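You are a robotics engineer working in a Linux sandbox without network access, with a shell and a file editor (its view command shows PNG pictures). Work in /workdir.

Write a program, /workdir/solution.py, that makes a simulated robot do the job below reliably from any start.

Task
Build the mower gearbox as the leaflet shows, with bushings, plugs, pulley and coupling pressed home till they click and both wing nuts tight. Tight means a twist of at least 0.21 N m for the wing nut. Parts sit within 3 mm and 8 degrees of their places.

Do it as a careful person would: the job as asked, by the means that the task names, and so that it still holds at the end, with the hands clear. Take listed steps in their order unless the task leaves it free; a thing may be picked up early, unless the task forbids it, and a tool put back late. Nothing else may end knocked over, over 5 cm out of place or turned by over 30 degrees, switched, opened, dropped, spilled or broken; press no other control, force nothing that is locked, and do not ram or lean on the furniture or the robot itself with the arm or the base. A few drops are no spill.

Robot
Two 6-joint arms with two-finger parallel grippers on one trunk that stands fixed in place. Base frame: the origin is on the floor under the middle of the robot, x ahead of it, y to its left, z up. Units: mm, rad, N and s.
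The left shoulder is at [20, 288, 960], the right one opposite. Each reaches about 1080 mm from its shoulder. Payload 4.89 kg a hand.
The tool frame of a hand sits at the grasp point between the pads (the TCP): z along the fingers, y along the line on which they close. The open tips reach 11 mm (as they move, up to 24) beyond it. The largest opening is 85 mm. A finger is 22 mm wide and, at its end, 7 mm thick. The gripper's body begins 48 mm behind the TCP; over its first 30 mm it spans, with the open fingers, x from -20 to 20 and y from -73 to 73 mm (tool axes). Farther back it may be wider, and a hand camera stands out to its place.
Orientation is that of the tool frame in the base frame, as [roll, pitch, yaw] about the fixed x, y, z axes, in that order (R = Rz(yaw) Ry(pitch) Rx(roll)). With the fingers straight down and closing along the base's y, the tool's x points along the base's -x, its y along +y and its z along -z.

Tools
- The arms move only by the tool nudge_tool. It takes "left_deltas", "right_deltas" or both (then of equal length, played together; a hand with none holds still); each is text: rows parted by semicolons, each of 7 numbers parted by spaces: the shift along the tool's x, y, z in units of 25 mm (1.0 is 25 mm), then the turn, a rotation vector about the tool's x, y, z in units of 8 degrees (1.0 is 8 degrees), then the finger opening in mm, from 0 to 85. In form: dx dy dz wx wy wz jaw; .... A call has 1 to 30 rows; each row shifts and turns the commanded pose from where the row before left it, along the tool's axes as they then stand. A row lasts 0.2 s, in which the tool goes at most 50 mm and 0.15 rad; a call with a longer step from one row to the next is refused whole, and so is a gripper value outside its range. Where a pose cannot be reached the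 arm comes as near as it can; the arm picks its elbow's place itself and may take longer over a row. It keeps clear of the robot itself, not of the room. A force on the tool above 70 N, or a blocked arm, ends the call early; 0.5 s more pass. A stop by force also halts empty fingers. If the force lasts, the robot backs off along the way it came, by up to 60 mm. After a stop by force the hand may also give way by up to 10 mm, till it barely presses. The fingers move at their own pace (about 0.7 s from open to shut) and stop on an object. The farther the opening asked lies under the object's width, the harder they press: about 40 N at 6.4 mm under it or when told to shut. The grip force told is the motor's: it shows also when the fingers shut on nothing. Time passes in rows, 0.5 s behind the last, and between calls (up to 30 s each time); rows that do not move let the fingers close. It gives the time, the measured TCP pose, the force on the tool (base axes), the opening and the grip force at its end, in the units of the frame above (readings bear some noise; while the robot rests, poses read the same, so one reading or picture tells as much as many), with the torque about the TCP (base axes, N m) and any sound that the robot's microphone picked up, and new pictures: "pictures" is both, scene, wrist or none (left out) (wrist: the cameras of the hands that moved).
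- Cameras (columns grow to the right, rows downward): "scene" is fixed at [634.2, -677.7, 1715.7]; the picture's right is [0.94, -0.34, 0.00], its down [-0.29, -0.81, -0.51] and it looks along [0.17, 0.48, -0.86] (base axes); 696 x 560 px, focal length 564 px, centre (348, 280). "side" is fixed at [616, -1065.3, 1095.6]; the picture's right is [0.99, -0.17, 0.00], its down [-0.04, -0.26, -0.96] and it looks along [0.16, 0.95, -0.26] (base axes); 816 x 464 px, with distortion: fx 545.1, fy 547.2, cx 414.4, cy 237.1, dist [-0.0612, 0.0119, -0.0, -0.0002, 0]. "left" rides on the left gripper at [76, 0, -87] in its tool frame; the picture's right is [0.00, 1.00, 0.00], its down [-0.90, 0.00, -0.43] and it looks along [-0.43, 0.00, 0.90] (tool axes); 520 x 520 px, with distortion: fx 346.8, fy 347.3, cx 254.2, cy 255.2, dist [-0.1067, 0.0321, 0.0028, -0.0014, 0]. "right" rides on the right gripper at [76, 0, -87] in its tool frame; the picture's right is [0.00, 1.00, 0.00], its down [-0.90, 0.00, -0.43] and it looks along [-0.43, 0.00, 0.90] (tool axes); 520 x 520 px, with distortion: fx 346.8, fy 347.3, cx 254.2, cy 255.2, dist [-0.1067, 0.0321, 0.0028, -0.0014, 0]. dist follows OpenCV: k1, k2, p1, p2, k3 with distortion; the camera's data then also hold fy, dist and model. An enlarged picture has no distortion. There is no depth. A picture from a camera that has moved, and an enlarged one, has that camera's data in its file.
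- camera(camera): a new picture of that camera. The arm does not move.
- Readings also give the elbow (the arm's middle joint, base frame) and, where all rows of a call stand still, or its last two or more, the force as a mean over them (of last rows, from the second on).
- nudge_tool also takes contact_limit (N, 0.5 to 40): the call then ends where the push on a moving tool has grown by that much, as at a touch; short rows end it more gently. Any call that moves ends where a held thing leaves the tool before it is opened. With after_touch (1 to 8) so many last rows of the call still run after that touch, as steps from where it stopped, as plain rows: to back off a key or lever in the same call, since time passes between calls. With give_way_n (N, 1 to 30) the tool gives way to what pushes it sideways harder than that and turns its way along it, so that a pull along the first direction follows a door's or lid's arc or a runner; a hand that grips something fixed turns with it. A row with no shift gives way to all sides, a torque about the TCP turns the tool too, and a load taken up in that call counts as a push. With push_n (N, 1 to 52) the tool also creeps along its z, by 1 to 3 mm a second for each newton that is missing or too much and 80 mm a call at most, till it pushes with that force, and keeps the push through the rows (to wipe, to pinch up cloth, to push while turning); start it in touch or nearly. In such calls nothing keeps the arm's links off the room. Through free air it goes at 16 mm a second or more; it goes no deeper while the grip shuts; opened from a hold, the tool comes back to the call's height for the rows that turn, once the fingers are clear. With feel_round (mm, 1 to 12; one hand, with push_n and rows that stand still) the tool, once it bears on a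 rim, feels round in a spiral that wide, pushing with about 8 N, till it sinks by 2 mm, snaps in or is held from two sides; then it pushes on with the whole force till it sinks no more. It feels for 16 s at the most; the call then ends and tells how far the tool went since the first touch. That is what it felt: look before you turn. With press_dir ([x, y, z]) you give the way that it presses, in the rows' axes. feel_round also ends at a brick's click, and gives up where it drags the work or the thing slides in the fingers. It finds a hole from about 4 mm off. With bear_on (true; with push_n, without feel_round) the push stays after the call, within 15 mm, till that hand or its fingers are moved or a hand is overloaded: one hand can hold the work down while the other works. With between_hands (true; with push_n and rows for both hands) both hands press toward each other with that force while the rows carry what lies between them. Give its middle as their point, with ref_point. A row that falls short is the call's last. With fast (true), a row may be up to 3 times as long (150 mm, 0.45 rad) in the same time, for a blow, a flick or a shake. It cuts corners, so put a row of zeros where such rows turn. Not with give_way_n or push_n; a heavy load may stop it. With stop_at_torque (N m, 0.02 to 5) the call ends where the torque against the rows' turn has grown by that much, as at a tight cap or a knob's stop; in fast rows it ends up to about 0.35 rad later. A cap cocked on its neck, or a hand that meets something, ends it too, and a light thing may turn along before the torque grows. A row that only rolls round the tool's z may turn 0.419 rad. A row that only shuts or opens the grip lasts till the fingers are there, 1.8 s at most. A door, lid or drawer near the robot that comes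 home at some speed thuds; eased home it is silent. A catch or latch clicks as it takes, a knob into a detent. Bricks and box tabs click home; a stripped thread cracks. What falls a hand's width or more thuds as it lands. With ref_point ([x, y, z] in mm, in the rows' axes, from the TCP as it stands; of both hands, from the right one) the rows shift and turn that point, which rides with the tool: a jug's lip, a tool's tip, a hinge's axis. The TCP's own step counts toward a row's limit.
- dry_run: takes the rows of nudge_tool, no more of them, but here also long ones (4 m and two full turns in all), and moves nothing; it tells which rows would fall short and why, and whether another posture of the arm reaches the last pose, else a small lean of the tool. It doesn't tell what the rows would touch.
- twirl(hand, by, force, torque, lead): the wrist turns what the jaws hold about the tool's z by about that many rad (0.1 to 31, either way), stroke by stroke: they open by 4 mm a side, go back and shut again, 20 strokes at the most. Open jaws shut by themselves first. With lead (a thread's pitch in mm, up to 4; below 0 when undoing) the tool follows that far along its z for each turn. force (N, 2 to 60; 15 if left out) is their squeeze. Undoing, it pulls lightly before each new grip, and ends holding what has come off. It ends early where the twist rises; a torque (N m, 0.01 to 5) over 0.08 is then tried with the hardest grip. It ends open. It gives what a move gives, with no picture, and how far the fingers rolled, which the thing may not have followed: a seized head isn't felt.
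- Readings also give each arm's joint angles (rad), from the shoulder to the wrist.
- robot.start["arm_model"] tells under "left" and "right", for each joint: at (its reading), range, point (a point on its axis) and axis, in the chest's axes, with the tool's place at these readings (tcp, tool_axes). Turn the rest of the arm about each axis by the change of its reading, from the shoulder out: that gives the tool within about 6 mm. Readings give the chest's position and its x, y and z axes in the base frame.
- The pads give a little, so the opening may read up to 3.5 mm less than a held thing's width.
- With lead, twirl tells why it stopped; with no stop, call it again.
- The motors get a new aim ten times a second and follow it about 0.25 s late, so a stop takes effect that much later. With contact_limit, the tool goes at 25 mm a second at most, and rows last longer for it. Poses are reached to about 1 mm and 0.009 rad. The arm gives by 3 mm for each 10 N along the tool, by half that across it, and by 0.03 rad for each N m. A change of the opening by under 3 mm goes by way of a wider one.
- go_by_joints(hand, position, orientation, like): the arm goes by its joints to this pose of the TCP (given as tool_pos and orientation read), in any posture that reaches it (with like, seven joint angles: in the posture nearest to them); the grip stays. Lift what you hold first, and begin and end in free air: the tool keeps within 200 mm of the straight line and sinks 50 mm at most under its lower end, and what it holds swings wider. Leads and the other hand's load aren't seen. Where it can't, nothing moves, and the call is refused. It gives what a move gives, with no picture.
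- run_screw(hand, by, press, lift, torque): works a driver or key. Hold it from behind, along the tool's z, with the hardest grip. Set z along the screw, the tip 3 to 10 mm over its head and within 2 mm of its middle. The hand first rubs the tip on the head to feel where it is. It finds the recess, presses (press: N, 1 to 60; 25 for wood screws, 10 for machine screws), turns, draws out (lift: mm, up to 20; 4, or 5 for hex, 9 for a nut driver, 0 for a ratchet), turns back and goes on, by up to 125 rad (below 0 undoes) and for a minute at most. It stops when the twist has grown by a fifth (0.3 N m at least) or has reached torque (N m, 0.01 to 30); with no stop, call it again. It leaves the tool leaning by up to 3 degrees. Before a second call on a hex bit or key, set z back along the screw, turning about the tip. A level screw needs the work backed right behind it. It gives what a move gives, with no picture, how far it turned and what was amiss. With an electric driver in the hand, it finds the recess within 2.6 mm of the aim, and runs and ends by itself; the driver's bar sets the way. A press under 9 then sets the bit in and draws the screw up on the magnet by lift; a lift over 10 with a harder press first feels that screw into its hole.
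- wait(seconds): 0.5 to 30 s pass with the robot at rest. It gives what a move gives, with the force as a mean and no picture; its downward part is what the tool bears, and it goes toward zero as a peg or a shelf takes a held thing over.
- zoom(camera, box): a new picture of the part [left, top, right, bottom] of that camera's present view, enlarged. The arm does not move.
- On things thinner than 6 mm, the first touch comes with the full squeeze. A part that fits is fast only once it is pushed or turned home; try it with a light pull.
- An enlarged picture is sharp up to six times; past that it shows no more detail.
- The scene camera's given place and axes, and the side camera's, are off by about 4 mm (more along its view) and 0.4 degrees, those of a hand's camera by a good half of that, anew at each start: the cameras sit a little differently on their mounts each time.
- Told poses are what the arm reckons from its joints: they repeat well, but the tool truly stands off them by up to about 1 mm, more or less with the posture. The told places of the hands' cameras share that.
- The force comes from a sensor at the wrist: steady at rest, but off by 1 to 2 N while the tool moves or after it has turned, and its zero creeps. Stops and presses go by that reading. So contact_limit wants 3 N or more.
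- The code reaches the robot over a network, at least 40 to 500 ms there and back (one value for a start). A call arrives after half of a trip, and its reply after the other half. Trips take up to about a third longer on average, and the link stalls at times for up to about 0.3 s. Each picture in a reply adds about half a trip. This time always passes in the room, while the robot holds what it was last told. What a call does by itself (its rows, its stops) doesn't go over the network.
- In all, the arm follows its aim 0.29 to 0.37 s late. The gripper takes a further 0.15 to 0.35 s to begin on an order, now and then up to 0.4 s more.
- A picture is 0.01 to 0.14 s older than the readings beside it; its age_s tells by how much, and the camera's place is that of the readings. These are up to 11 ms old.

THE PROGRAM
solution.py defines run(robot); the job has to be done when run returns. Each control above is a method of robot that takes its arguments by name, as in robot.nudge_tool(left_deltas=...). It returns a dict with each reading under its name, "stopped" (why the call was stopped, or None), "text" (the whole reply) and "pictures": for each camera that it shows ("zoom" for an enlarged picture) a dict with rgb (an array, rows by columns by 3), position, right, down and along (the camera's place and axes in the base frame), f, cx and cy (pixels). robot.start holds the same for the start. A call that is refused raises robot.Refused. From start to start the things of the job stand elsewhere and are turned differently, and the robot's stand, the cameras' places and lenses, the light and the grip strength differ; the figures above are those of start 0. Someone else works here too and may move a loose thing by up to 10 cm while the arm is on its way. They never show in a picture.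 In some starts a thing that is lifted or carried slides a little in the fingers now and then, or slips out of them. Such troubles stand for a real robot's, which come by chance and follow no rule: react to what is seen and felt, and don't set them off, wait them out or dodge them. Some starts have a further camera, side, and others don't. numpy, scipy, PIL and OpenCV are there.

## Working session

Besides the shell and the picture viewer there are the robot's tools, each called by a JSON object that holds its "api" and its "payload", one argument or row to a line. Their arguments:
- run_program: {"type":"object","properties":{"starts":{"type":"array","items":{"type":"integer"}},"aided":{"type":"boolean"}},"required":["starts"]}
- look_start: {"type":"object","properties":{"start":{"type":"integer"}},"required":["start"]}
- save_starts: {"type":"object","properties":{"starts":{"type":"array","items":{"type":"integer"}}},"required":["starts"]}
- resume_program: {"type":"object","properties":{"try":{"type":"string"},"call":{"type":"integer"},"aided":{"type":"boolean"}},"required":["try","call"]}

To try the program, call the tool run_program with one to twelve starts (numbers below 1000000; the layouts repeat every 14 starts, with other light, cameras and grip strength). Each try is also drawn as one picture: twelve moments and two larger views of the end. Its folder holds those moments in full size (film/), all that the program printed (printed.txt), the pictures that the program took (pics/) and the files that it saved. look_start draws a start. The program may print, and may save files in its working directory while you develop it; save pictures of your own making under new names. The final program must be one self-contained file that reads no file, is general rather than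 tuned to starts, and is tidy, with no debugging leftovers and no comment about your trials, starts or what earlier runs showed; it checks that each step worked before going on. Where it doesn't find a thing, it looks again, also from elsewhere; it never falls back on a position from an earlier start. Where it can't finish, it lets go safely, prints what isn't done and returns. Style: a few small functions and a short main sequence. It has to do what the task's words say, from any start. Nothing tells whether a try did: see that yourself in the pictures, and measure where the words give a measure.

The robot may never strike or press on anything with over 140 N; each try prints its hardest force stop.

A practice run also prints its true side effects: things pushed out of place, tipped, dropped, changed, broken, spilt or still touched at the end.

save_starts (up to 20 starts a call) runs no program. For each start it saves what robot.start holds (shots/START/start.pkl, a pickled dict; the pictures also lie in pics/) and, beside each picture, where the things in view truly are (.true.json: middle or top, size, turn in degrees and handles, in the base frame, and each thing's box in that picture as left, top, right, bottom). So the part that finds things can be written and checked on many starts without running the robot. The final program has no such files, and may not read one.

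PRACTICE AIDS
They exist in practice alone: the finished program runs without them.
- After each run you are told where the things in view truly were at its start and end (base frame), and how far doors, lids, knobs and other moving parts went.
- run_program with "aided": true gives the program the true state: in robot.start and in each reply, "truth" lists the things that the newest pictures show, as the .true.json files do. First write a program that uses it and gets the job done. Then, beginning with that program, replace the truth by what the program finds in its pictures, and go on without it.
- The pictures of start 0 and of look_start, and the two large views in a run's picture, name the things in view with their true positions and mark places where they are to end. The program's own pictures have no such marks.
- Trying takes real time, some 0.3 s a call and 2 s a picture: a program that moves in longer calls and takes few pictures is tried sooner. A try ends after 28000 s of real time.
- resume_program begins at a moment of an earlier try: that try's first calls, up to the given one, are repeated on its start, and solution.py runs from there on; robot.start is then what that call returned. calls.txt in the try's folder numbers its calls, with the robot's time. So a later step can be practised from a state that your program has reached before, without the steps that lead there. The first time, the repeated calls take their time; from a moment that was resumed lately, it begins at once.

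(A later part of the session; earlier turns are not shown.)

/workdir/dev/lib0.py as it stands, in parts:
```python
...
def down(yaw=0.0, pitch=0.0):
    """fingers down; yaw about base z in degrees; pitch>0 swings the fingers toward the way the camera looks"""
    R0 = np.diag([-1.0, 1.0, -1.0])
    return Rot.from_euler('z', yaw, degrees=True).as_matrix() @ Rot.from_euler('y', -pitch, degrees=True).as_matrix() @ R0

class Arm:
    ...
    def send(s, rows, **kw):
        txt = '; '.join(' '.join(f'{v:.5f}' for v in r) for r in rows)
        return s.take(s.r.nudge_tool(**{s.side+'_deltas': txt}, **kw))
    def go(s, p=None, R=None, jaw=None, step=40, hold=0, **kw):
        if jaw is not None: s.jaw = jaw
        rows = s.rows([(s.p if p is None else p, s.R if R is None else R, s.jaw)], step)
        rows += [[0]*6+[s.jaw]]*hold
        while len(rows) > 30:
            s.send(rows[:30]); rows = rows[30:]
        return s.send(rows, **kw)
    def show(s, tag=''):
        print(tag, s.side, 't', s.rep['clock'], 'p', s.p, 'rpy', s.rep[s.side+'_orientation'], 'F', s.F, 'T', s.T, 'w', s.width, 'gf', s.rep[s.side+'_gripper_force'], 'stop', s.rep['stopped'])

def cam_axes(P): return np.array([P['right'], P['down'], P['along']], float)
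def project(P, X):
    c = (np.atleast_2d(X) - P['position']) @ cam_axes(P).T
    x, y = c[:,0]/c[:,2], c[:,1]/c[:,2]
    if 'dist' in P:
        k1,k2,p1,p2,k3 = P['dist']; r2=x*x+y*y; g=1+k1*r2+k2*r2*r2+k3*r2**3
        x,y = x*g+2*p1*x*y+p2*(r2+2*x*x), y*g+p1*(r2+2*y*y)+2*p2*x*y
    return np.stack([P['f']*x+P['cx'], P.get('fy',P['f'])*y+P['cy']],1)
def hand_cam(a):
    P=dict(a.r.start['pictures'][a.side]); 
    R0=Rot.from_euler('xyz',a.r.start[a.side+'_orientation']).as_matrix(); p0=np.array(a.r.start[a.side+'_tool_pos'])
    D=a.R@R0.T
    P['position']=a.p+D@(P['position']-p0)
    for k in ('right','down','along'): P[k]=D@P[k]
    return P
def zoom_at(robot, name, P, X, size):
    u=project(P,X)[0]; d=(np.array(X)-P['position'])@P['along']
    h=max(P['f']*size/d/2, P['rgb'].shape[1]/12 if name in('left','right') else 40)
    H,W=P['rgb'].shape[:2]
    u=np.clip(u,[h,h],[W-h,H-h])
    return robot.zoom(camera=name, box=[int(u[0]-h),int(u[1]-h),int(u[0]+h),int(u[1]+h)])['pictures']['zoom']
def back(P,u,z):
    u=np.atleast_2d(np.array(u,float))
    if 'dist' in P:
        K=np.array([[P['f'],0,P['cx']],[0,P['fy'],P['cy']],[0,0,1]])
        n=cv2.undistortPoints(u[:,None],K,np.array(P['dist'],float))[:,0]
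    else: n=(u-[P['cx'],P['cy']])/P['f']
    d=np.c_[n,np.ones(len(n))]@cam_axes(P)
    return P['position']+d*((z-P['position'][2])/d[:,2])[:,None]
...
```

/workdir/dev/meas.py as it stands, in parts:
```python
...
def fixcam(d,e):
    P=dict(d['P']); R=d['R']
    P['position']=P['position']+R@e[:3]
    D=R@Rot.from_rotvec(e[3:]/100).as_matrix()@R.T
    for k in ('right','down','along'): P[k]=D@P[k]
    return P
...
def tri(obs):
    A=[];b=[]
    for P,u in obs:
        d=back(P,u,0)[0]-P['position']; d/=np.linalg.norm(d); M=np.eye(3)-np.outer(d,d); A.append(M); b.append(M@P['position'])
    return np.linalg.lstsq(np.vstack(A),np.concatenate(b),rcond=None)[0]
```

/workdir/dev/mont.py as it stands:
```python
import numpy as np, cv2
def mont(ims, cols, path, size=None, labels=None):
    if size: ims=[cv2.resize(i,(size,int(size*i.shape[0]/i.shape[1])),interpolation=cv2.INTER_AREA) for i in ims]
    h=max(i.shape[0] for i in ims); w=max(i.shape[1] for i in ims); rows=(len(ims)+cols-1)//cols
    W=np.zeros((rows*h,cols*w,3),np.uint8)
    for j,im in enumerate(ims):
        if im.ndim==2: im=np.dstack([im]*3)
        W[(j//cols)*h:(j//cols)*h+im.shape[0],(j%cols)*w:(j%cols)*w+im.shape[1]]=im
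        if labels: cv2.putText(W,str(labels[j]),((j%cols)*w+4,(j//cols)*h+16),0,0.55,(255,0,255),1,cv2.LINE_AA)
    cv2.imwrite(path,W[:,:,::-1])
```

View /tmp/a.png

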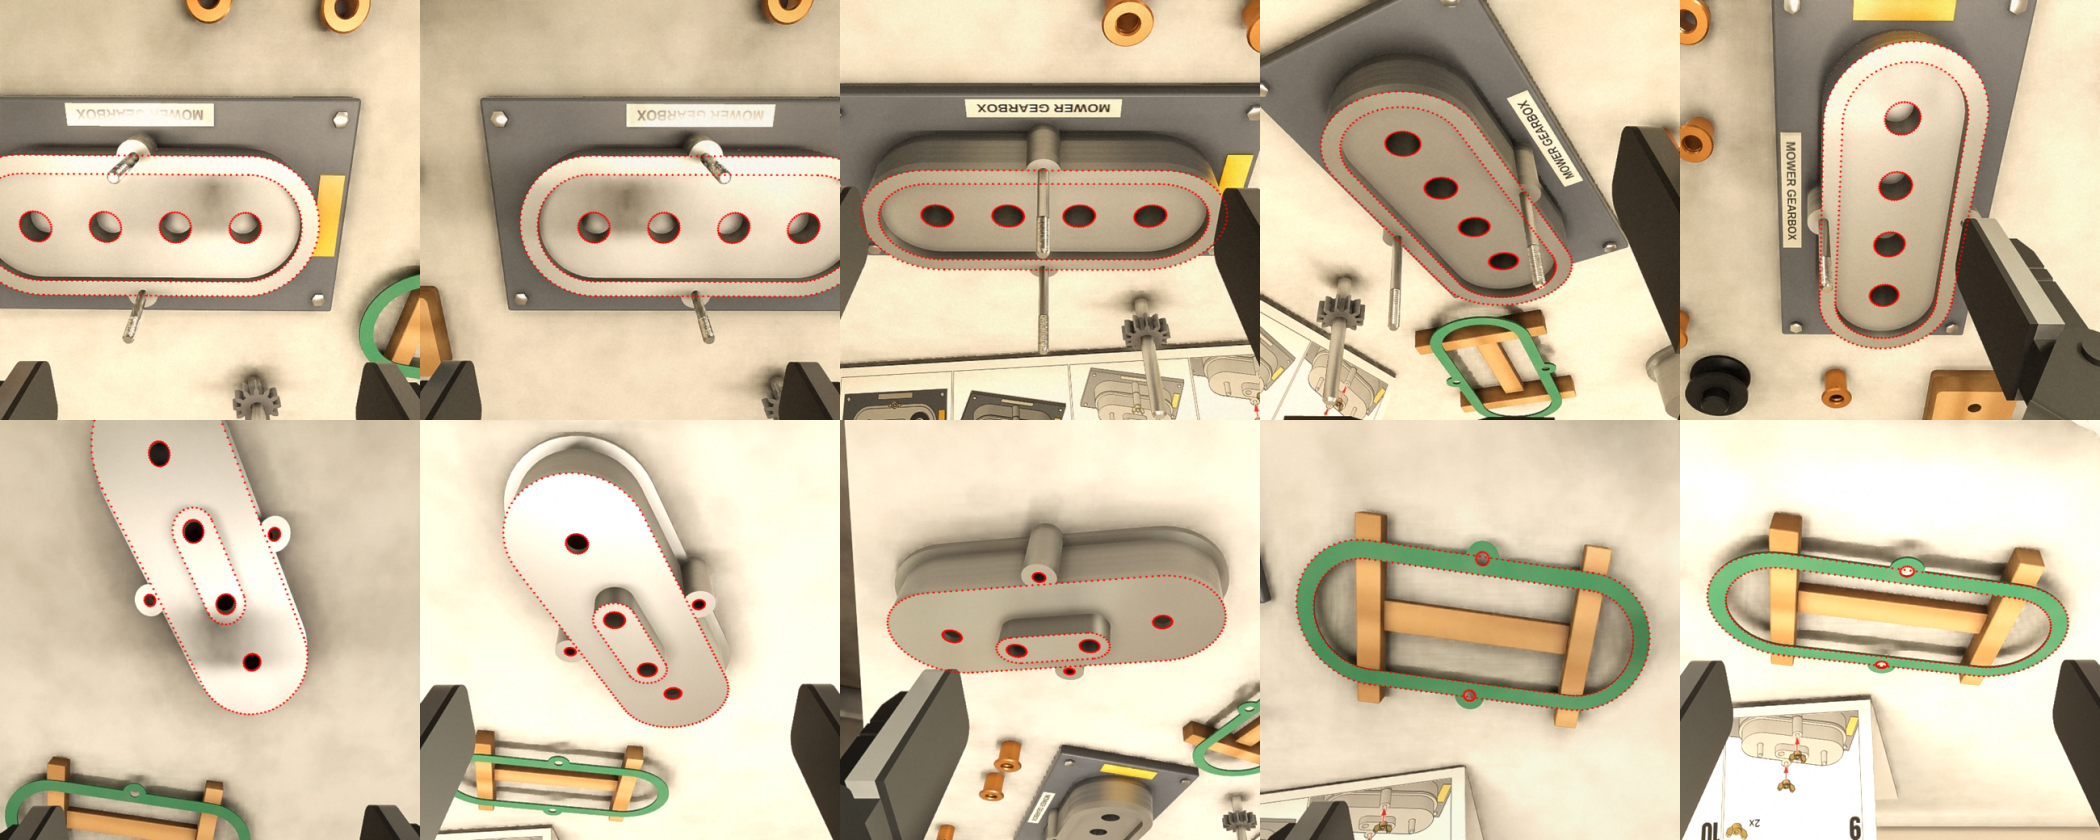

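```bash
cd /workdir/dev; cat > prof.py <<'EOF'
from meas import *
S=pickle.load(open('../runs/005_start0/survey.pkl','rb'))
an=np.arcsin(0.43)
C0=np.array([[0,1,0],[-np.cos(an),0,-np.sin(an)],[-np.sin(an),0,np.cos(an)]]).T
HE=np.array([0.7,0.7,1.6,0.36,-0.42,-0.07])
def cam(n): 
    P=S[n]; return fixcam(dict(P=P,R=cam_axes(P).T@C0.T),HE)
def axial(P,c,half,zmax,res):
    d=np.array(c[:2])-P['position'][:2]; d/=np.linalg.norm(d); t=np.array([d[1],-d[0]])
    r=np.arange(-half,half,res); z=np.arange(zmax,-6,-res); Rr,Z=np.meshgrid(r,z)
    u=project(P,np.stack([c[0]+t[0]*Rr,c[1]+t[1]*Rr,740+Z],-1).reshape(-1,3)).reshape(*Z.shape,2).astype(np.float32)
    im=cv2.remap(P['rgb'],u[...,0],u[...,1],cv2.INTER_CUBIC)
    im=(255*(im/255.)**0.7).astype(np.uint8); o=im.copy()
    for k in range(0,int(zmax),2):
        cv2.line(o,(0,round((zmax-k)/res)),(len(r),round((zmax-k)/res)),(0,0,255) if k%10 else (255,0,0),1)
    for k in range(-int(half)//2*2,int(half),2):
        cv2.line(o,(round((k+half)/res),0),(round((k+half)/res),len(z)),(0,0,255) if k%10 else (255,0,0),1)
    return cv2.addWeighted(im,0.72,o,0.28,0)
if __name__=='__main__':
    px={'bush':((261,260),(257,201)),'plug':((260,272),(260,215)),'spacer':((261,263),(258,222)),'pulley':((287,302),(231,161)),'coupling':((298,296),(225,157)),'nut':((258,286),(258,256)),'gear':((262,262),(252,192)),'pin':((255,295),(255,94)),'out':((298,340),(257,70))}
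    C={}
    for n,(t,o) in px.items():
        C[n]=tri([(cam(n+'_top'),t),(cam(n+'_obl'),(519-o[0],519-o[1]))]); print(n,C[n])
    C['pinion']=back(cam('pinion_obl'),(519-260,519-72),823)[0]; print(C['pinion'])
    pickle.dump(C,open('C.pkl','wb'))
    mont([axial(cam(n+'_obl'),C[n],h,zm,h/260) for n,h,zm in (('bush',17,28),('plug',17,28),('spacer',17,28),('nut',17,28),('pulley',26,44),('coupling',26,44),('gear',30,50))],4,'/tmp/a.png')
    mont([axial(cam(n+'_obl'),C[n],30,90,0.1) for n in ('pin','out','pinion')],3,'/tmp/b.png')
EOF
python3 prof.py
```

```text
bush [715.09 -61.53 759.64]
plug [655.99 -66.76 753.35]
spacer [638.46 -19.88 750.31]
pulley [ 708.94 -284.52  766.22]
coupling [ 649.78 -459.21  770.08]
nut [ 693.12 -370.65  748.55]
gear [ 778.06 -400.78  760.54]
pin [ 914.82 -431.39  811.21]
out [ 957.18 -370.88  822.48]
[962.67 -25.58 823.  ]
```

View /tmp/a.png

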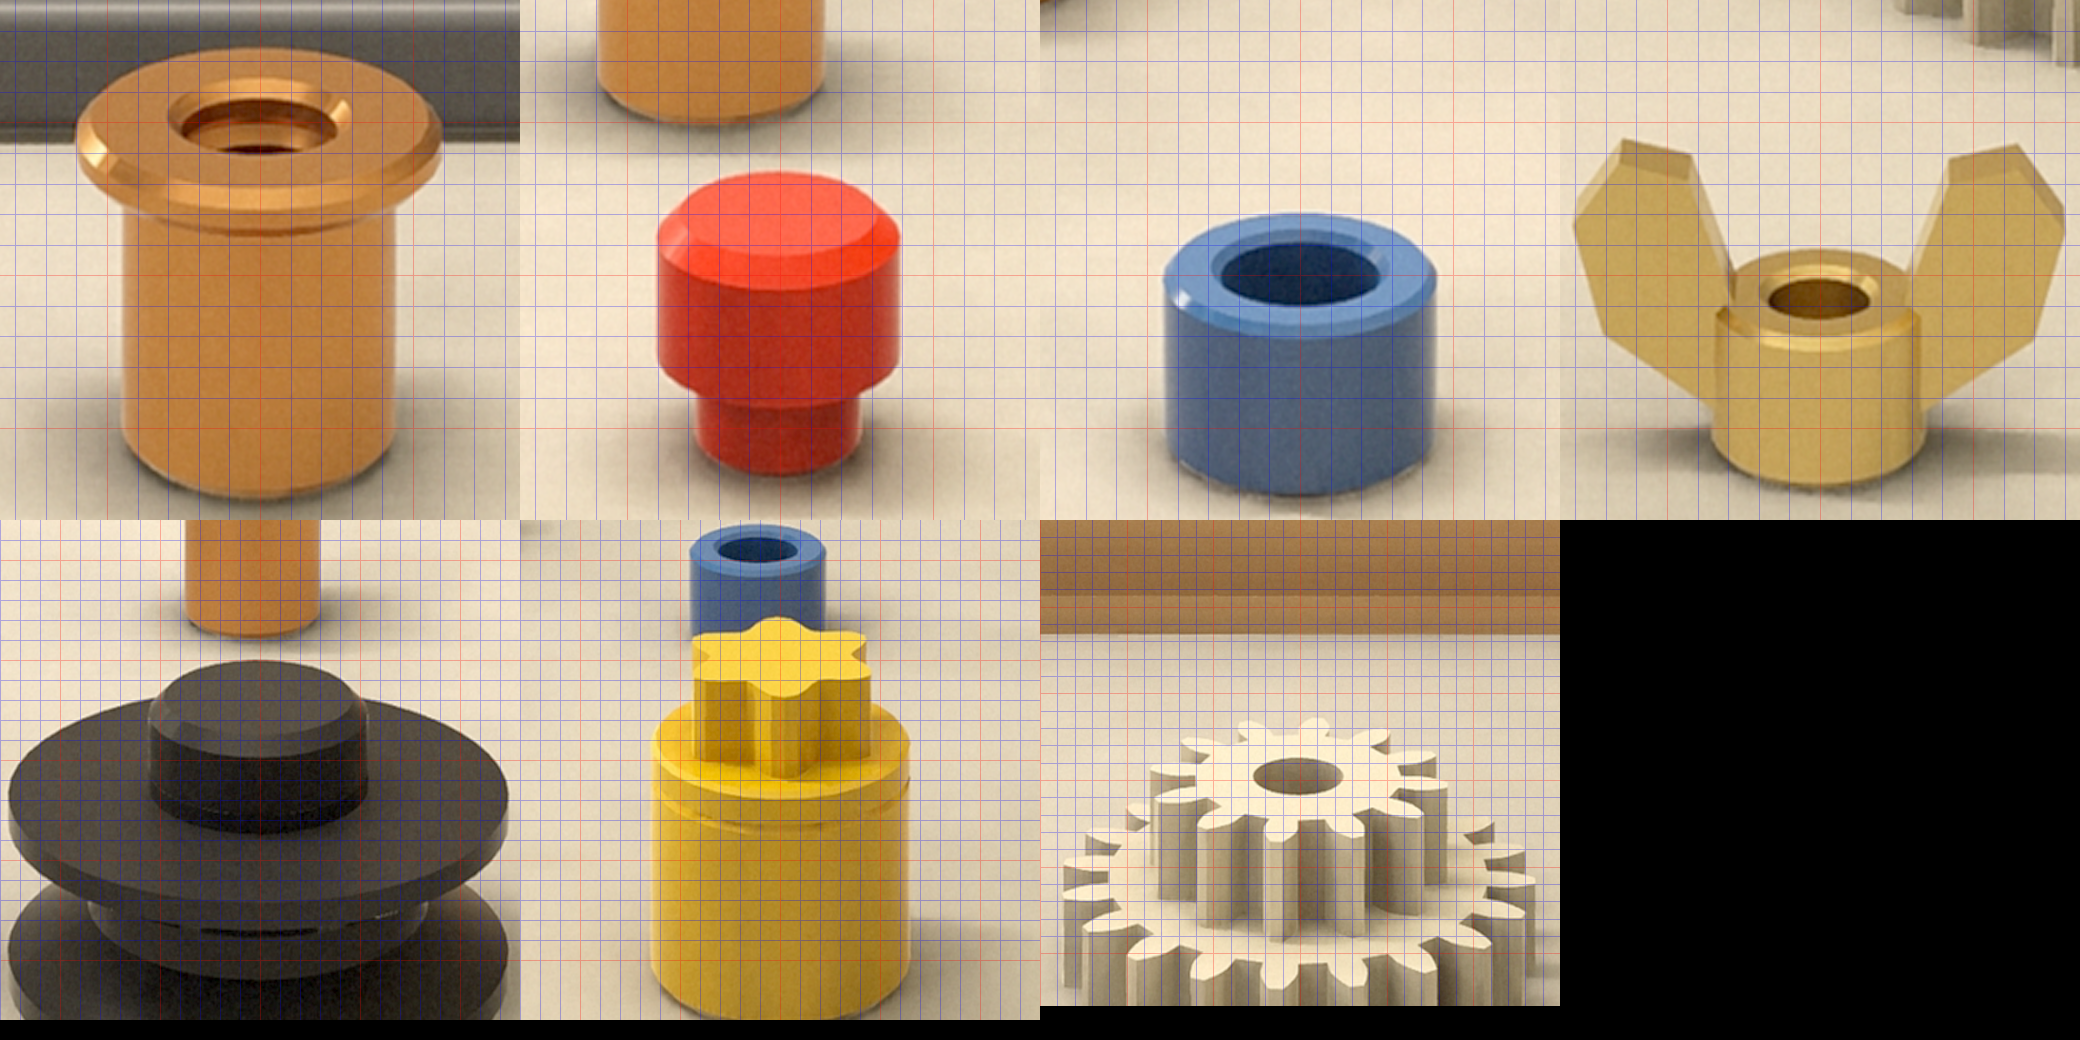

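View /tmp/b.png

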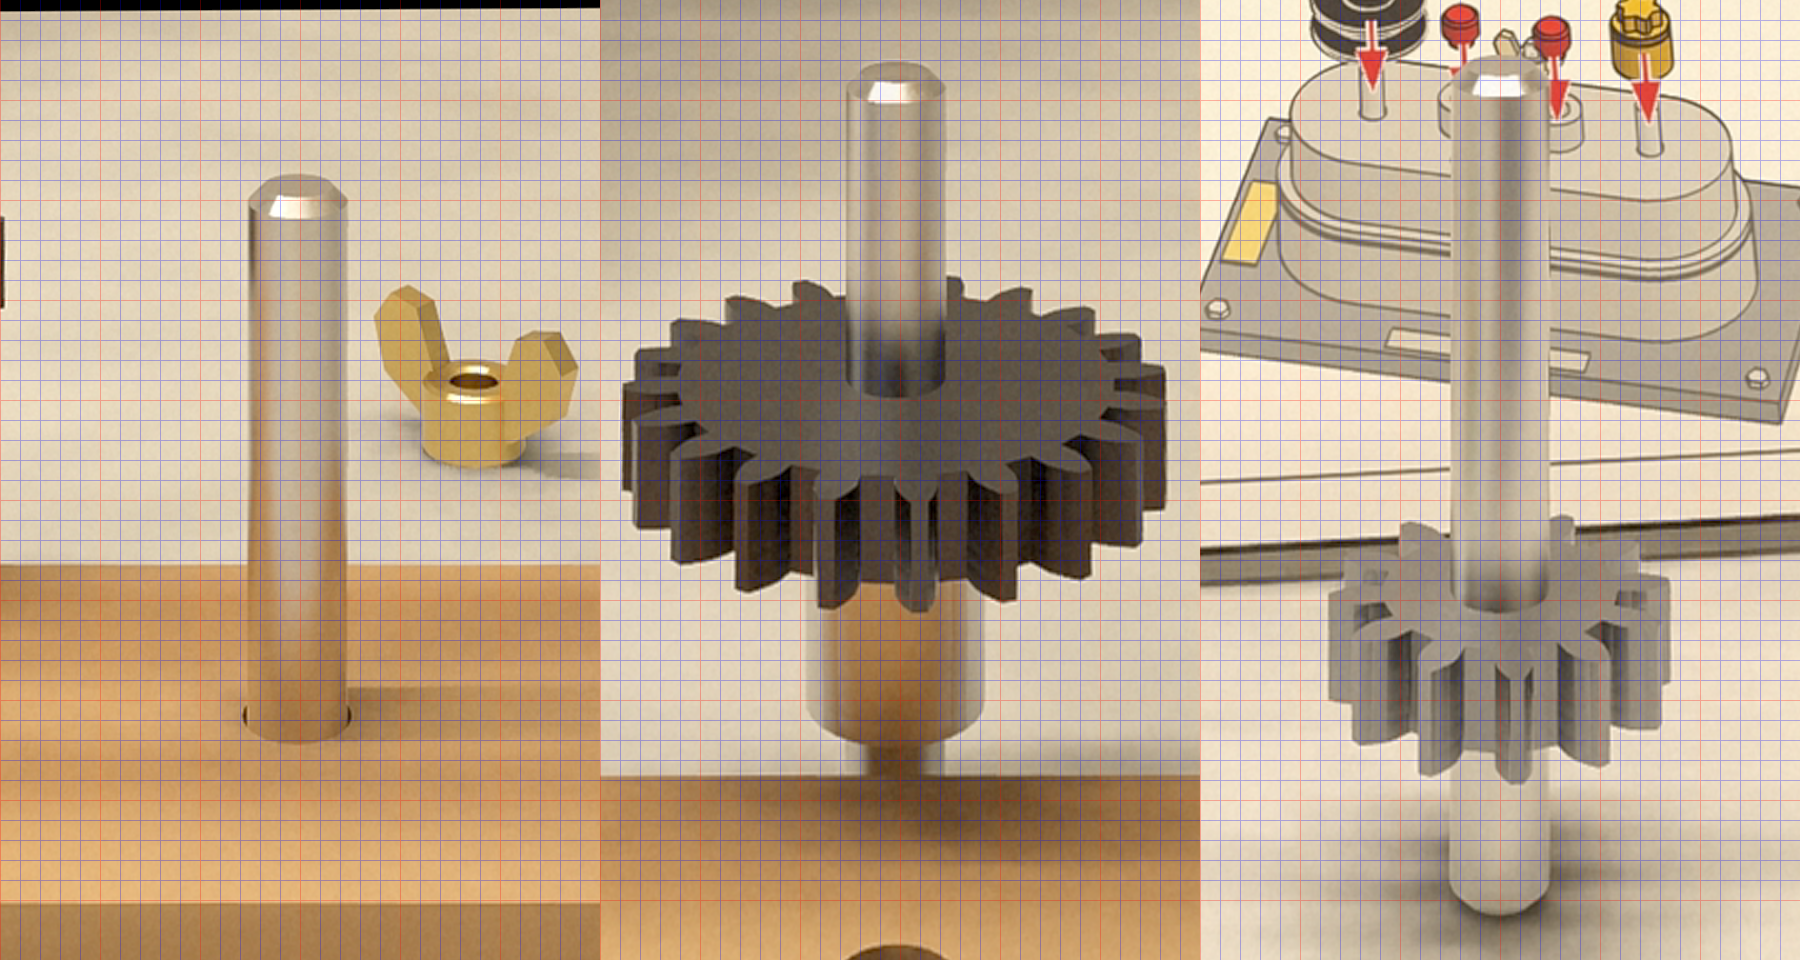

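```bash
cd /workdir/dev
python3 - <<'EOF'
s=open('lib0.py').read()
s=s.replace('''    def show(s, tag=''):''','''    def yp(s):
        y=s.R[:,1]; yaw=np.degrees(np.arctan2(-y[0],y[1])); z=s.R[:,2]
        return yaw, np.degrees(np.arcsin(z[0]*np.cos(np.radians(yaw))+z[1]*np.sin(np.radians(yaw))))
    def mv(s,p,yaw=None,pitch=0,jaw=None,**kw):
        y0,p0=s.yp()
        if yaw is None: yaw=y0
        if abs(yaw-y0)>150: s.go((s.p+np.array(p))/2,down((yaw+y0)/2,(pitch+p0)/2),jaw)
        return s.go(p,down(yaw,pitch),jaw,**kw)
    def rel(s,d,n=1,jaw=None,hold=0,w=(0,0,0),**kw):
        if jaw is not None: s.jaw=jaw
        return s.send([[*(s.R.T@np.array(d,float)/25/n),*(s.R.T@np.array(w,float)/8/n),s.jaw]]*n+[[0]*6+[s.jaw]]*hold,**kw)
    def grip(s,jaw): return s.rel((0,0,0),jaw=jaw)
    def show(s, tag=''):
        extra=[l for l in s.rep['text'].split('\\n') if not l.startswith(('clock','left','right','chest'))]
        print(tag, 't', s.rep['clock'], 'p', s.p, 'F', s.F, 'T', s.T, 'w', s.width, s.rep[s.side+'_gripper_force'], '|'.join(e[:170] for e in extra).replace('the force on the tool changed by as much as was asked; the commanded pose now lies on the row','').replace("'s line, as far along as the tool got",''))
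    def show0(s, tag=''):''')
open('lib0.py','w').write(s)
EOF
cat > e5.py <<'EOF'
def run(robot):
    a = Arm(robot,'right'); b=Arm(robot,'left')
    D={}
    b.mv([500,300,1100],-90,50); b.mv([600,200,1050],-90,64.5)
    for n,yaw,jaw in (('front85',90,85),('front25',90,25),('side',0,25)):
        a.mv([600,-200,1000],yaw,jaw=jaw,hold=3)
        D[n]=(zoom_at(robot,'left',hand_cam(b),(600,-200,1100),330),a.p,a.R)
    pickle.dump(D,open('grip.pkl','wb'))
    b.mv([450,450,1100],0,0)
    a.mv([715.1,-61,860],0,jaw=40)
    a.mv([715.1,-61,778.5],0,hold=1); a.show('at')
    a.grip(0); a.show('grip')
    a.rel([0,0,90],3,pictures='wrist'); a.show('lift')
    a.mv([829.5,-39.5,870],0)
    a.mv([829.5,-39.5,817],0,hold=1,pictures='wrist'); a.show('over')
    for k in range(9):
        a.rel([0,0,-2],2,hold=2); a.show('down')
        if a.F[2]>40: break
    a.grip(35); a.rel([0,0,20],2,pictures='wrist'); a.grip(0); a.show('shut')
    a.rel([0,0,-30],15,contact_limit=5); a.show('touch')
    for k in range(10):
        a.rel([0,0,-2],1,hold=2); a.show('press')
        if a.F[2]>55: break
    a.rel([0,0,40],2,jaw=50,pictures='wrist'); a.show('end')
EOF
cat lib0.py e5.py > ../solution.py
```

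```text
(no output)
```

{"api": "run_program", "payload": {
  "starts": [0]
}}

```text
start 0: the program ran to its end; ended at 66 s after 39 calls; force stops 0; side effects: none; picture: runs/008_start0/film.png
truly, at the start (base frame, mm): pinion shaft middle [965.0, -25.0, 782.0], turned -145.0 degrees; output gear shaft middle [958.0, -370.0, 782.0], turned 139.0 degrees; axle pin middle [915.0, -431.0, 779.0], turned -90.0 degrees; double gear middle [779.0, -401.0, 750.0], turned 22.0 degrees; spacer ring middle [639.0, -19.0, 745.0], turned -112.0 degrees; axle pin middle [915.0, -475.0, 779.0], turned -90.0 degrees; double gear middle [800.0, -530.0, 750.0], turned 114.0 degrees; spacer ring middle [736.0, -462.0, 745.0], turned -97.0 degrees; fiber gasket middle [918.0, 145.0, 755.0], turned -100.0 degrees; gearbox cover middle [715.0, 213.0, 764.0], turned -154.0 degrees; flanged bushing middle [716.0, -61.0, 750.0], turned 95.0 degrees; flanged bushing middle [683.0, -218.0, 750.0], turned -75.0 degrees; flanged bushing middle [804.0, -283.0, 750.0], turned -81.0 degrees; flanged bushing middle [720.0, 7.0, 750.0], turned 40.0 degrees; wing nut middle [1021.0, -455.0, 749.0], turned 49.0 degrees; grease plug middle [656.0, -66.0, 747.0], turned -103.0 degrees
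truly, at the end (base frame, mm): pinion shaft middle [965.0, -25.0, 782.0], turned -145.0 degrees; output gear shaft middle [958.0, -370.0, 782.0], turned 139.0 degrees; axle pin middle [915.0, -431.0, 779.0], turned -90.0 degrees; double gear middle [779.0, -401.0, 750.0], turned 22.0 degrees; spacer ring middle [639.0, -19.0, 745.0], turned -112.0 degrees; axle pin middle [915.0, -475.0, 779.0], turned -90.0 degrees; double gear middle [800.0, -530.0, 750.0], turned 114.0 degrees; spacer ring middle [736.0, -462.0, 745.0], turned -97.0 degrees; fiber gasket middle [918.0, 145.0, 755.0], turned -100.0 degrees; gearbox cover middle [715.0, 213.0, 764.0], turned -154.0 degrees; flanged bushing middle [830.0, -39.0, 767.0], turned 96.0 degrees; flanged bushing middle [683.0, -218.0, 750.0], turned -75.0 degrees; flanged bushing middle [804.0, -283.0, 750.0], turned -81.0 degrees; flanged bushing middle [720.0, 7.0, 750.0], turned 40.0 degrees; wing nut middle [1021.0, -455.0, 749.0], turned 49.0 degrees; grease plug middle [656.0, -66.0, 747.0], turned -103.0 degrees
at t 22.6 p [715.7 -61.8 779.1] F [0.1 0.  0.4] T [-0.01  0.02  0.  ] w 40.4 0.1 
grip t 24.2 p [715.7 -61.8 779. ] F [0.1 0.6 0.8] T [-0.06  0.02  0.  ] w 23.6 40.4 
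lift t 25.6 p [715.1 -61.6 868.6] F [ 0.1  0.3 -0.2] T [-0.05  0.02 -0.04] w 23.6 39.8 
over t 28.5 p [829.7 -40.1 816.5] F [-0.1 -0.2 -0.1] T [ 0.03 -0.01 -0.01] w 23.6 39.8 
down t 30.1 p [829.5 -40.  814.4] F [ 0.1 -0.1  0.1] T [0.   0.   0.01] w 23.6 40.0 
down t 31.7 p [829.7 -40.  812.2] F [ 0.7  0.2 -0.1] T [-0.02  0.07  0.  ] w 23.6 39.8 
down t 33.3 p [829.8 -39.8 810. ] F [0.8 0.5 0. ] T [0.03 0.01 0.01] w 23.6 39.8 
down t 34.9 p [829.9 -40.  808.6] F [0.6 0.3 0. ] T [-0.03  0.07  0.  ] w 23.6 40.1 
down t 36.5 p [829.9 -39.9 806.3] F [ 0.4 -0.1  0.2] T [0.02 0.07 0.  ] w 23.6 39.7 
down t 38.0 p [830.  -40.  804.2] F [ 0.2  0.  -0.3] T [ 0.02  0.02 -0.01] w 23.6 39.8 
down t 39.6 p [830.  -40.1 802.1] F [ 0.1 -0.1 -0.1] T [0.01 0.02 0.  ] w 23.6 40.4 
down t 41.2 p [829.8 -40.1 800.3] F [ 0.4 -0.2  0.8] T [ 0.02  0.07 -0.01] w 23.6 39.6 
down t 42.8 p [829.8 -40.1 798.8] F [ 0.8 -0.1 -0.1] T [ 0.01  0.13 -0.03] w 23.6 39.9 
shut t 47.0 p [829.1 -39.7 818.6] F [ 0.4  0.2 -0.1] T [-0.02  0.06 -0.01] w 0.0 32.6 
touch t 50.0 p [829.5 -39.8 801.1] F [0.1 0.2 0.1] T [-0.03  0.    0.02] w 0.0 32.1 heard: snap|stopped in row 12 (right hand): 
press t 51.4 p [829.6 -39.8 800.9] F [-0.4  0.1  2.8] T [-0.03  0.01  0.02] w 0.0 29.8 
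press t 52.8 p [829.6 -39.7 800.9] F [-1.1 -0.4  5.7] T [-0.03  0.05  0.02] w 0.0 29.8 
press t 54.1 p [829.6 -39.7 800.8] F [-2.  -1.   9.1] T [-0.03  0.09  0.02] w 0.0 29.9 
press t 55.5 p [829.7 -39.7 800.8] F [-3.4 -1.2 12.7] T [-0.05  0.06  0.02] w 0.0 30.1 
press t 56.9 p [829.7 -39.7 800.8] F [-4.6 -1.4 16.4] T [-0.11  0.11  0.02] w 0.0 29.7 
press t 58.3 p [829.7 -39.6 800.8] F [-5.3 -2.  19.8] T [-0.09  0.15  0.02] w 0.0 30.2 
press t 59.7 p [829.7 -39.6 800.7] F [-6.2 -2.8 23.3] T [-0.02  0.21  0.01] w 0.0 29.7 
press t 61.1 p [829.8 -39.5 800.7] F [-7.7 -2.8 26.8] T [-0.11  0.19 -0.01] w 0.0 29.4 
press t 62.5 p [829.8 -39.5 800.7] F [-8.6 -3.1 30.5] T [-0.13  0.24  0.01] w 0.0 29.8 
press t 63.9 p [829.9 -39.4 800.7] F [-9.2 -3.5 34.3] T [-0.17  0.31 -0.04] w 0.0 30.3 
end t 65.8 p [829.5 -39.4 821.6] F [-0.3 -0.6 -0.5] T [ 0.09 -0.01  0.  ] w 50.4 0.0
```

```bash
cd /workdir/dev; python3 - <<'EOF'
from meas import *
import glob
D=pickle.load(open('../runs/008_start0/grip.pkl','rb'))
ims=[]
for n,(P,p,R) in D.items():
    res=0.5
    a=np.arange(-130,130,res); z=np.arange(-270,40,res); A,Z=np.meshgrid(a,z)
    L=np.stack([0*A,A,Z],-1) if n!='side' else np.stack([A,0*A,Z],-1)
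    u=project(P,L.reshape(-1,3)@R.T+p).reshape(*A.shape,2).astype(np.float32)
    im=cv2.remap(P['rgb'],u[...,0],u[...,1],cv2.INTER_CUBIC); im=(255*(im/255.)**0.6).astype(np.uint8); o=im.copy()
    for k in range(-260,40,20): cv2.line(o,(0,int((k+270)/res)),(len(a),int((k+270)/res)),(0,0,255) if k%100 else (255,0,0),1)
    for k in range(-120,130,20): cv2.line(o,(int((k+130)/res),0),(int((k+130)/res),len(z)),(0,0,255) if k%100 else (255,0,0),1)
    ims.append(cv2.addWeighted(im,0.7,o,0.3,0))
fs=sorted(glob.glob('../runs/008_start0/pics/*right.png'))[1:]
mont(ims+[cv2.imread(f)[:,:,::-1] for f in fs[1:]],3,'/tmp/a.png')
EOF
```

```text
(no output)
```

View /tmp/a.png

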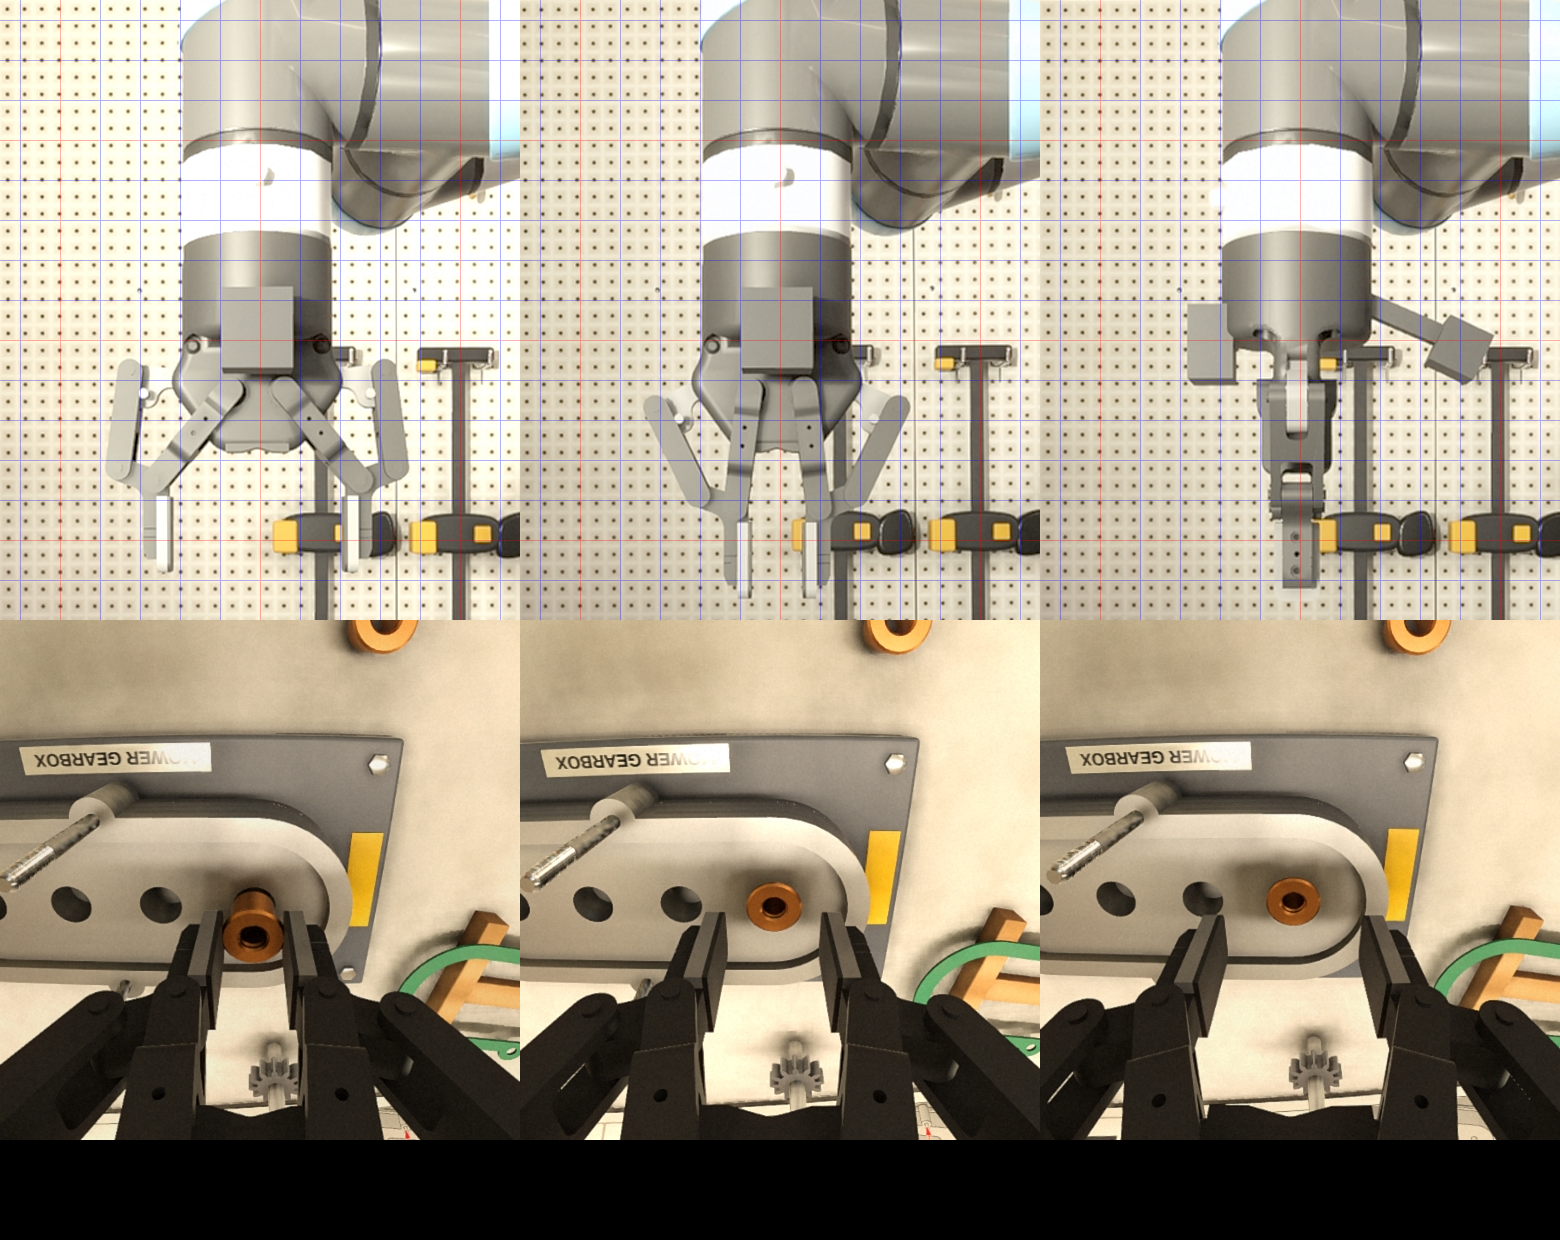

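```bash
cd /workdir/dev
cat >> lib0.py <<'EOF'
def tip(w): return np.interp(w,[0,25,40,55,70,85],[24,23.9,22.5,20,16.3,10.9])
def H(k): return np.array([829.5,-100.2+40.5*(2.5-k)])
def pick(a,xy,hg,depth,w,yaw=0,pitch=0,op=None,z0=740,lift=110,jaw=0):
    """grip point hg over the part's foot lies depth behind the tips; returns TCP offset from foot"""
    R=down(yaw,pitch); off=np.array([0,0,hg])-R[:,2]*(tip(w)-depth)
    p=np.array([*xy,z0])+off
    a.mv([p[0],p[1],max(p[2]+50,880)],yaw,pitch,jaw=op or w+16)
    a.mv(p+[0,0,8],yaw,pitch); a.mv(p,yaw,pitch,hold=1)
    a.grip(jaw); a.show('grip'); off=a.p-[*xy,z0]
    a.rel([0,0,lift],4); return off
def over(a,xy,z,off,yaw=0,pitch=0,**kw):
    p=np.array([*xy,z])+off
    a.mv([p[0],p[1],max(a.p[2],p[2])],yaw,pitch); a.mv(p+[0,0,5],yaw,pitch); a.go(p,hold=1,**kw); print('   err',a.p-p)
def sink(a,d,lim=8,tag='sink',**kw):
    z=a.p[2]; a.rel([0,0,-d],min(28,max(1,int(d/2))),contact_limit=lim,**kw); a.show(f'{tag} {z-a.p[2]:.1f}/{d}')
EOF
cat > e6.py <<'EOF'
def run(robot):
    a = Arm(robot,'right'); a.jaw=50
    a.rel([0,0,70],2)
    for k,xy,e in ((2,(682.1,-217.9),(1.0,0)),(3,(803.1,-282.9),(0,1.6)),(4,(719.1,7.1),(2.5,0))):
        off=pick(a,xy,19,5,24)
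        over(a,H(k)+e,777,off)
        sink(a,17)
        if a.rep['stopped']:
            a.rel([0,0,0],3,push_n=10,feel_round=3); a.show('feel')
        a.grip(35); a.rel([0,0,12],1); a.go([*H(k),a.p[2]],jaw=0,hold=3); sink(a,20,15,'press'); a.rel([0,0,90],3)
    off=pick(a,(964.1,-24.9),70,10,10,15,24,op=30)
    over(a,H(1),780,off,15,24,pictures='wrist'); sink(a,25); a.grip(25); a.rel([0,0,70],3)
    for k,xy in ((2,(914.3,-431)),(3,(914.3,-475))):
        off=pick(a,xy,58,10,10,90,0,op=30,z0=746)
        over(a,H(k),780,off,90,0,pictures='wrist'); sink(a,28); a.grip(25); a.rel([0,0,70],3)
    a.mv([820,-100,900],0,pictures='wrist')
EOF
cat lib0.py e6.py > ../solution.py
```

```text
(no output)
```

{"api": "resume_program", "payload": {
  "try": "008_start0",
  "call": 39
}}

```text
start 0: the program ran to its end; ended at 203 s after 78 calls; force stops 0; side effects: gear bushing on the floor; picture: runs/009_start0/film.png
truly, at the start (base frame, mm): pinion shaft middle [965.0, -25.0, 782.0], turned -145.0 degrees; output gear shaft middle [958.0, -370.0, 782.0], turned 139.0 degrees; axle pin middle [915.0, -431.0, 779.0], turned -90.0 degrees; double gear middle [779.0, -401.0, 750.0], turned 22.0 degrees; spacer ring middle [639.0, -19.0, 745.0], turned -112.0 degrees; axle pin middle [915.0, -475.0, 779.0], turned -90.0 degrees; double gear middle [800.0, -530.0, 750.0], turned 114.0 degrees; spacer ring middle [736.0, -462.0, 745.0], turned -97.0 degrees; fiber gasket middle [918.0, 145.0, 755.0], turned -100.0 degrees; gearbox cover middle [715.0, 213.0, 764.0], turned -154.0 degrees; flanged bushing middle [716.0, -61.0, 750.0], turned 95.0 degrees; flanged bushing middle [683.0, -218.0, 750.0], turned -75.0 degrees; flanged bushing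 middle [804.0, -283.0, 750.0], turned -81.0 degrees; flanged bushing middle [720.0, 7.0, 750.0], turned 40.0 degrees; wing nut middle [1021.0, -455.0, 749.0], turned 49.0 degrees; grease plug middle [656.0, -66.0, 747.0], turned -103.0 degrees
truly, at the end (base frame, mm): pinion shaft middle [830.0, -39.0, 798.0], turned -145.0 degrees; output gear shaft middle [958.0, -370.0, 782.0], turned 139.0 degrees; axle pin middle [830.0, -80.0, 789.0], turned -90.0 degrees; double gear middle [779.0, -401.0, 750.0], turned 22.0 degrees; spacer ring middle [639.0, -19.0, 745.0], turned -112.0 degrees; axle pin middle [830.0, -120.0, 789.0], turned -91.0 degrees; double gear middle [800.0, -530.0, 750.0], turned 114.0 degrees; spacer ring middle [736.0, -462.0, 745.0], turned -97.0 degrees; fiber gasket middle [918.0, 145.0, 755.0], turned -100.0 degrees; gearbox cover middle [715.0, 213.0, 764.0], turned -154.0 degrees; flanged bushing middle [830.0, -39.0, 767.0], turned 96.0 degrees; flanged bushing middle [830.0, -80.0, 767.0], turned -75.0 degrees; flanged bushing middle [830.0, -120.0, 767.0], turned -76.0 degrees; flanged bushing middle [42.0, -598.0, 10.0], turned -69.0 degrees; wing nut middle [1021.0, -455.0, 749.0], turned 49.0 degrees; grease plug middle [656.0, -66.0, 747.0], turned -103.0 degrees
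grip t 73.2 p [ 682.5 -218.3  778. ] F [-0.4 -0.3  1.2] T [ 0.03 -0.09  0.01] w 23.2 39.6 
   err [-0.1  -0.55 -0.4 ]
sink 16.2/17 t 81.6 p [830.6 -80.1 798.4] F [-0.9  0.3  0.1] T [ 0.01 -0.04  0.01] w 23.2 40.2 
press 9.5/20 t 88.2 p [829.7 -80.3 800.9] F [-0.6 -0.1  1.5] T [ 0.   -0.01 -0.02] w 0.0 29.8 heard: snap|stopped in row 10 (right hand): 
grip t 95.6 p [ 803.6 -282.5  778.4] F [-0.2  0.8  0.5] T [-0.14 -0.03  0.  ] w 23.6 39.3 
   err [ 0.2  -0.05 -0.3 ]
sink 3.1/17 t 103.1 p [ 830.3 -118.3  812. ] F [-0.4 -0.1  0.9] T [-0.03 -0.02  0.01] w 23.6 39.8 stopped in row 6 (right hand): 
feel t 108.8 p [ 828.8 -121.   800.7] F [ 1.9  0.5 -1.4] T [0.03 0.01 0.  ] w 23.2 40.2 the right tool went since the first touch: [-1.2, -2.8, -11.2]|stopped in row 3 (right hand): it sank and bears again, or is held from two sides; the commanded pose is now the measured one
press 12.9/20 t 116.9 p [ 829.1 -120.1  801. ] F [-4.1 -1.6 12.9] T [0.   0.1  0.02] w 0.0 29.5 heard: snap
grip t 124.2 p [718.9   6.6 777.6] F [-0.2 -0.3 -0.3] T [ 0.02 -0.06  0.01] w 23.6 40.1 
   err [-0.5   0.05 -0.4 ]
sink 16.5/17 t 132.8 p [ 831.3 -161.4  797.7] F [-0.6  0.   0.4] T [ 0.01 -0.06  0.  ] w 0.0 32.6 
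press 11.9/20 t 140.0 p [ 829.8 -160.6  797.8] F [0.1 0.3 0.6] T [-0.03 -0.01  0.  ] w 0.0 32.1 stopped in row 10 (right hand): 
grip t 147.1 p [957.9 -27.  822.6] F [0.4 0.8 0.5] T [-0.13  0.09 -0.03] w 10.0 39.6 
   err [-0.2   0.65 -0.1 ]
sink 23.1/25 t 155.9 p [823.2 -41.4 839.4] F [-0.6  0.6  1.9] T [-0.08 -0.06 -0.05] w 10.0 39.6 
grip t 165.9 p [ 914.  -431.6  818.9] F [3.3 1.7 0.7] T [-0.16  0.42 -0.05] w 10.0 40.3 
   err [ 0.2  -0.45  0.1 ]
sink 24.2/28 t 176.3 p [829.8 -80.4 828.8] F [-0.7 -0.2  7.1] T [-0.06  0.08 -0.01] w 10.0 39.7 
grip t 186.6 p [ 914.5 -474.7  817.8] F [ 0.3 -0.1 -0.4] T [0.   0.03 0.01] w 10.0 40.2 
   err [ 0.   -0.15 -0.3 ]
sink 24.0/28 t 197.0 p [ 830.  -120.4  827.5] F [-1.6 -0.9  6.4] T [ 0.03  0.11 -0.02] w 10.0 39.9
```

```bash
cd /workdir; ls runs/009_start0/film runs/009_start0/pics; sed -n '60,80p' runs/009_start0/calls.txt
```

```text
runs/009_start0/film:
00_0s.png
01_21s.png
02_33s.png
03_51s.png
04_62s.png
05_82s.png
06_94s.png
07_117s.png
08_133s.png
09_158s.png
10_176s.png
11_203s.png

runs/009_start0/pics:
050_right.json
050_right.png
114_right.json
114_right.png
127_right.json
127_right.png
140_right.json
140_right.png
145_right.json
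145_right.png
60 99.0 s nudge_tool
61 100.2 s nudge_tool
62 101.3 s nudge_tool
63 103.1 s nudge_tool
64 108.8 s nudge_tool
65 110.9 s nudge_tool
66 111.9 s nudge_tool
67 114.1 s nudge_tool
68 116.9 s nudge_tool
69 118.3 s nudge_tool
70 120.1 s nudge_tool
71 121.5 s nudge_tool
72 122.6 s nudge_tool
73 124.2 s nudge_tool
74 125.8 s nudge_tool
75 128.1 s nudge_tool
76 129.3 s nudge_tool
77 130.5 s nudge_tool
78 132.8 s nudge_tool
79 134.4 s nudge_tool
80 135.4 s nudge_tool
```

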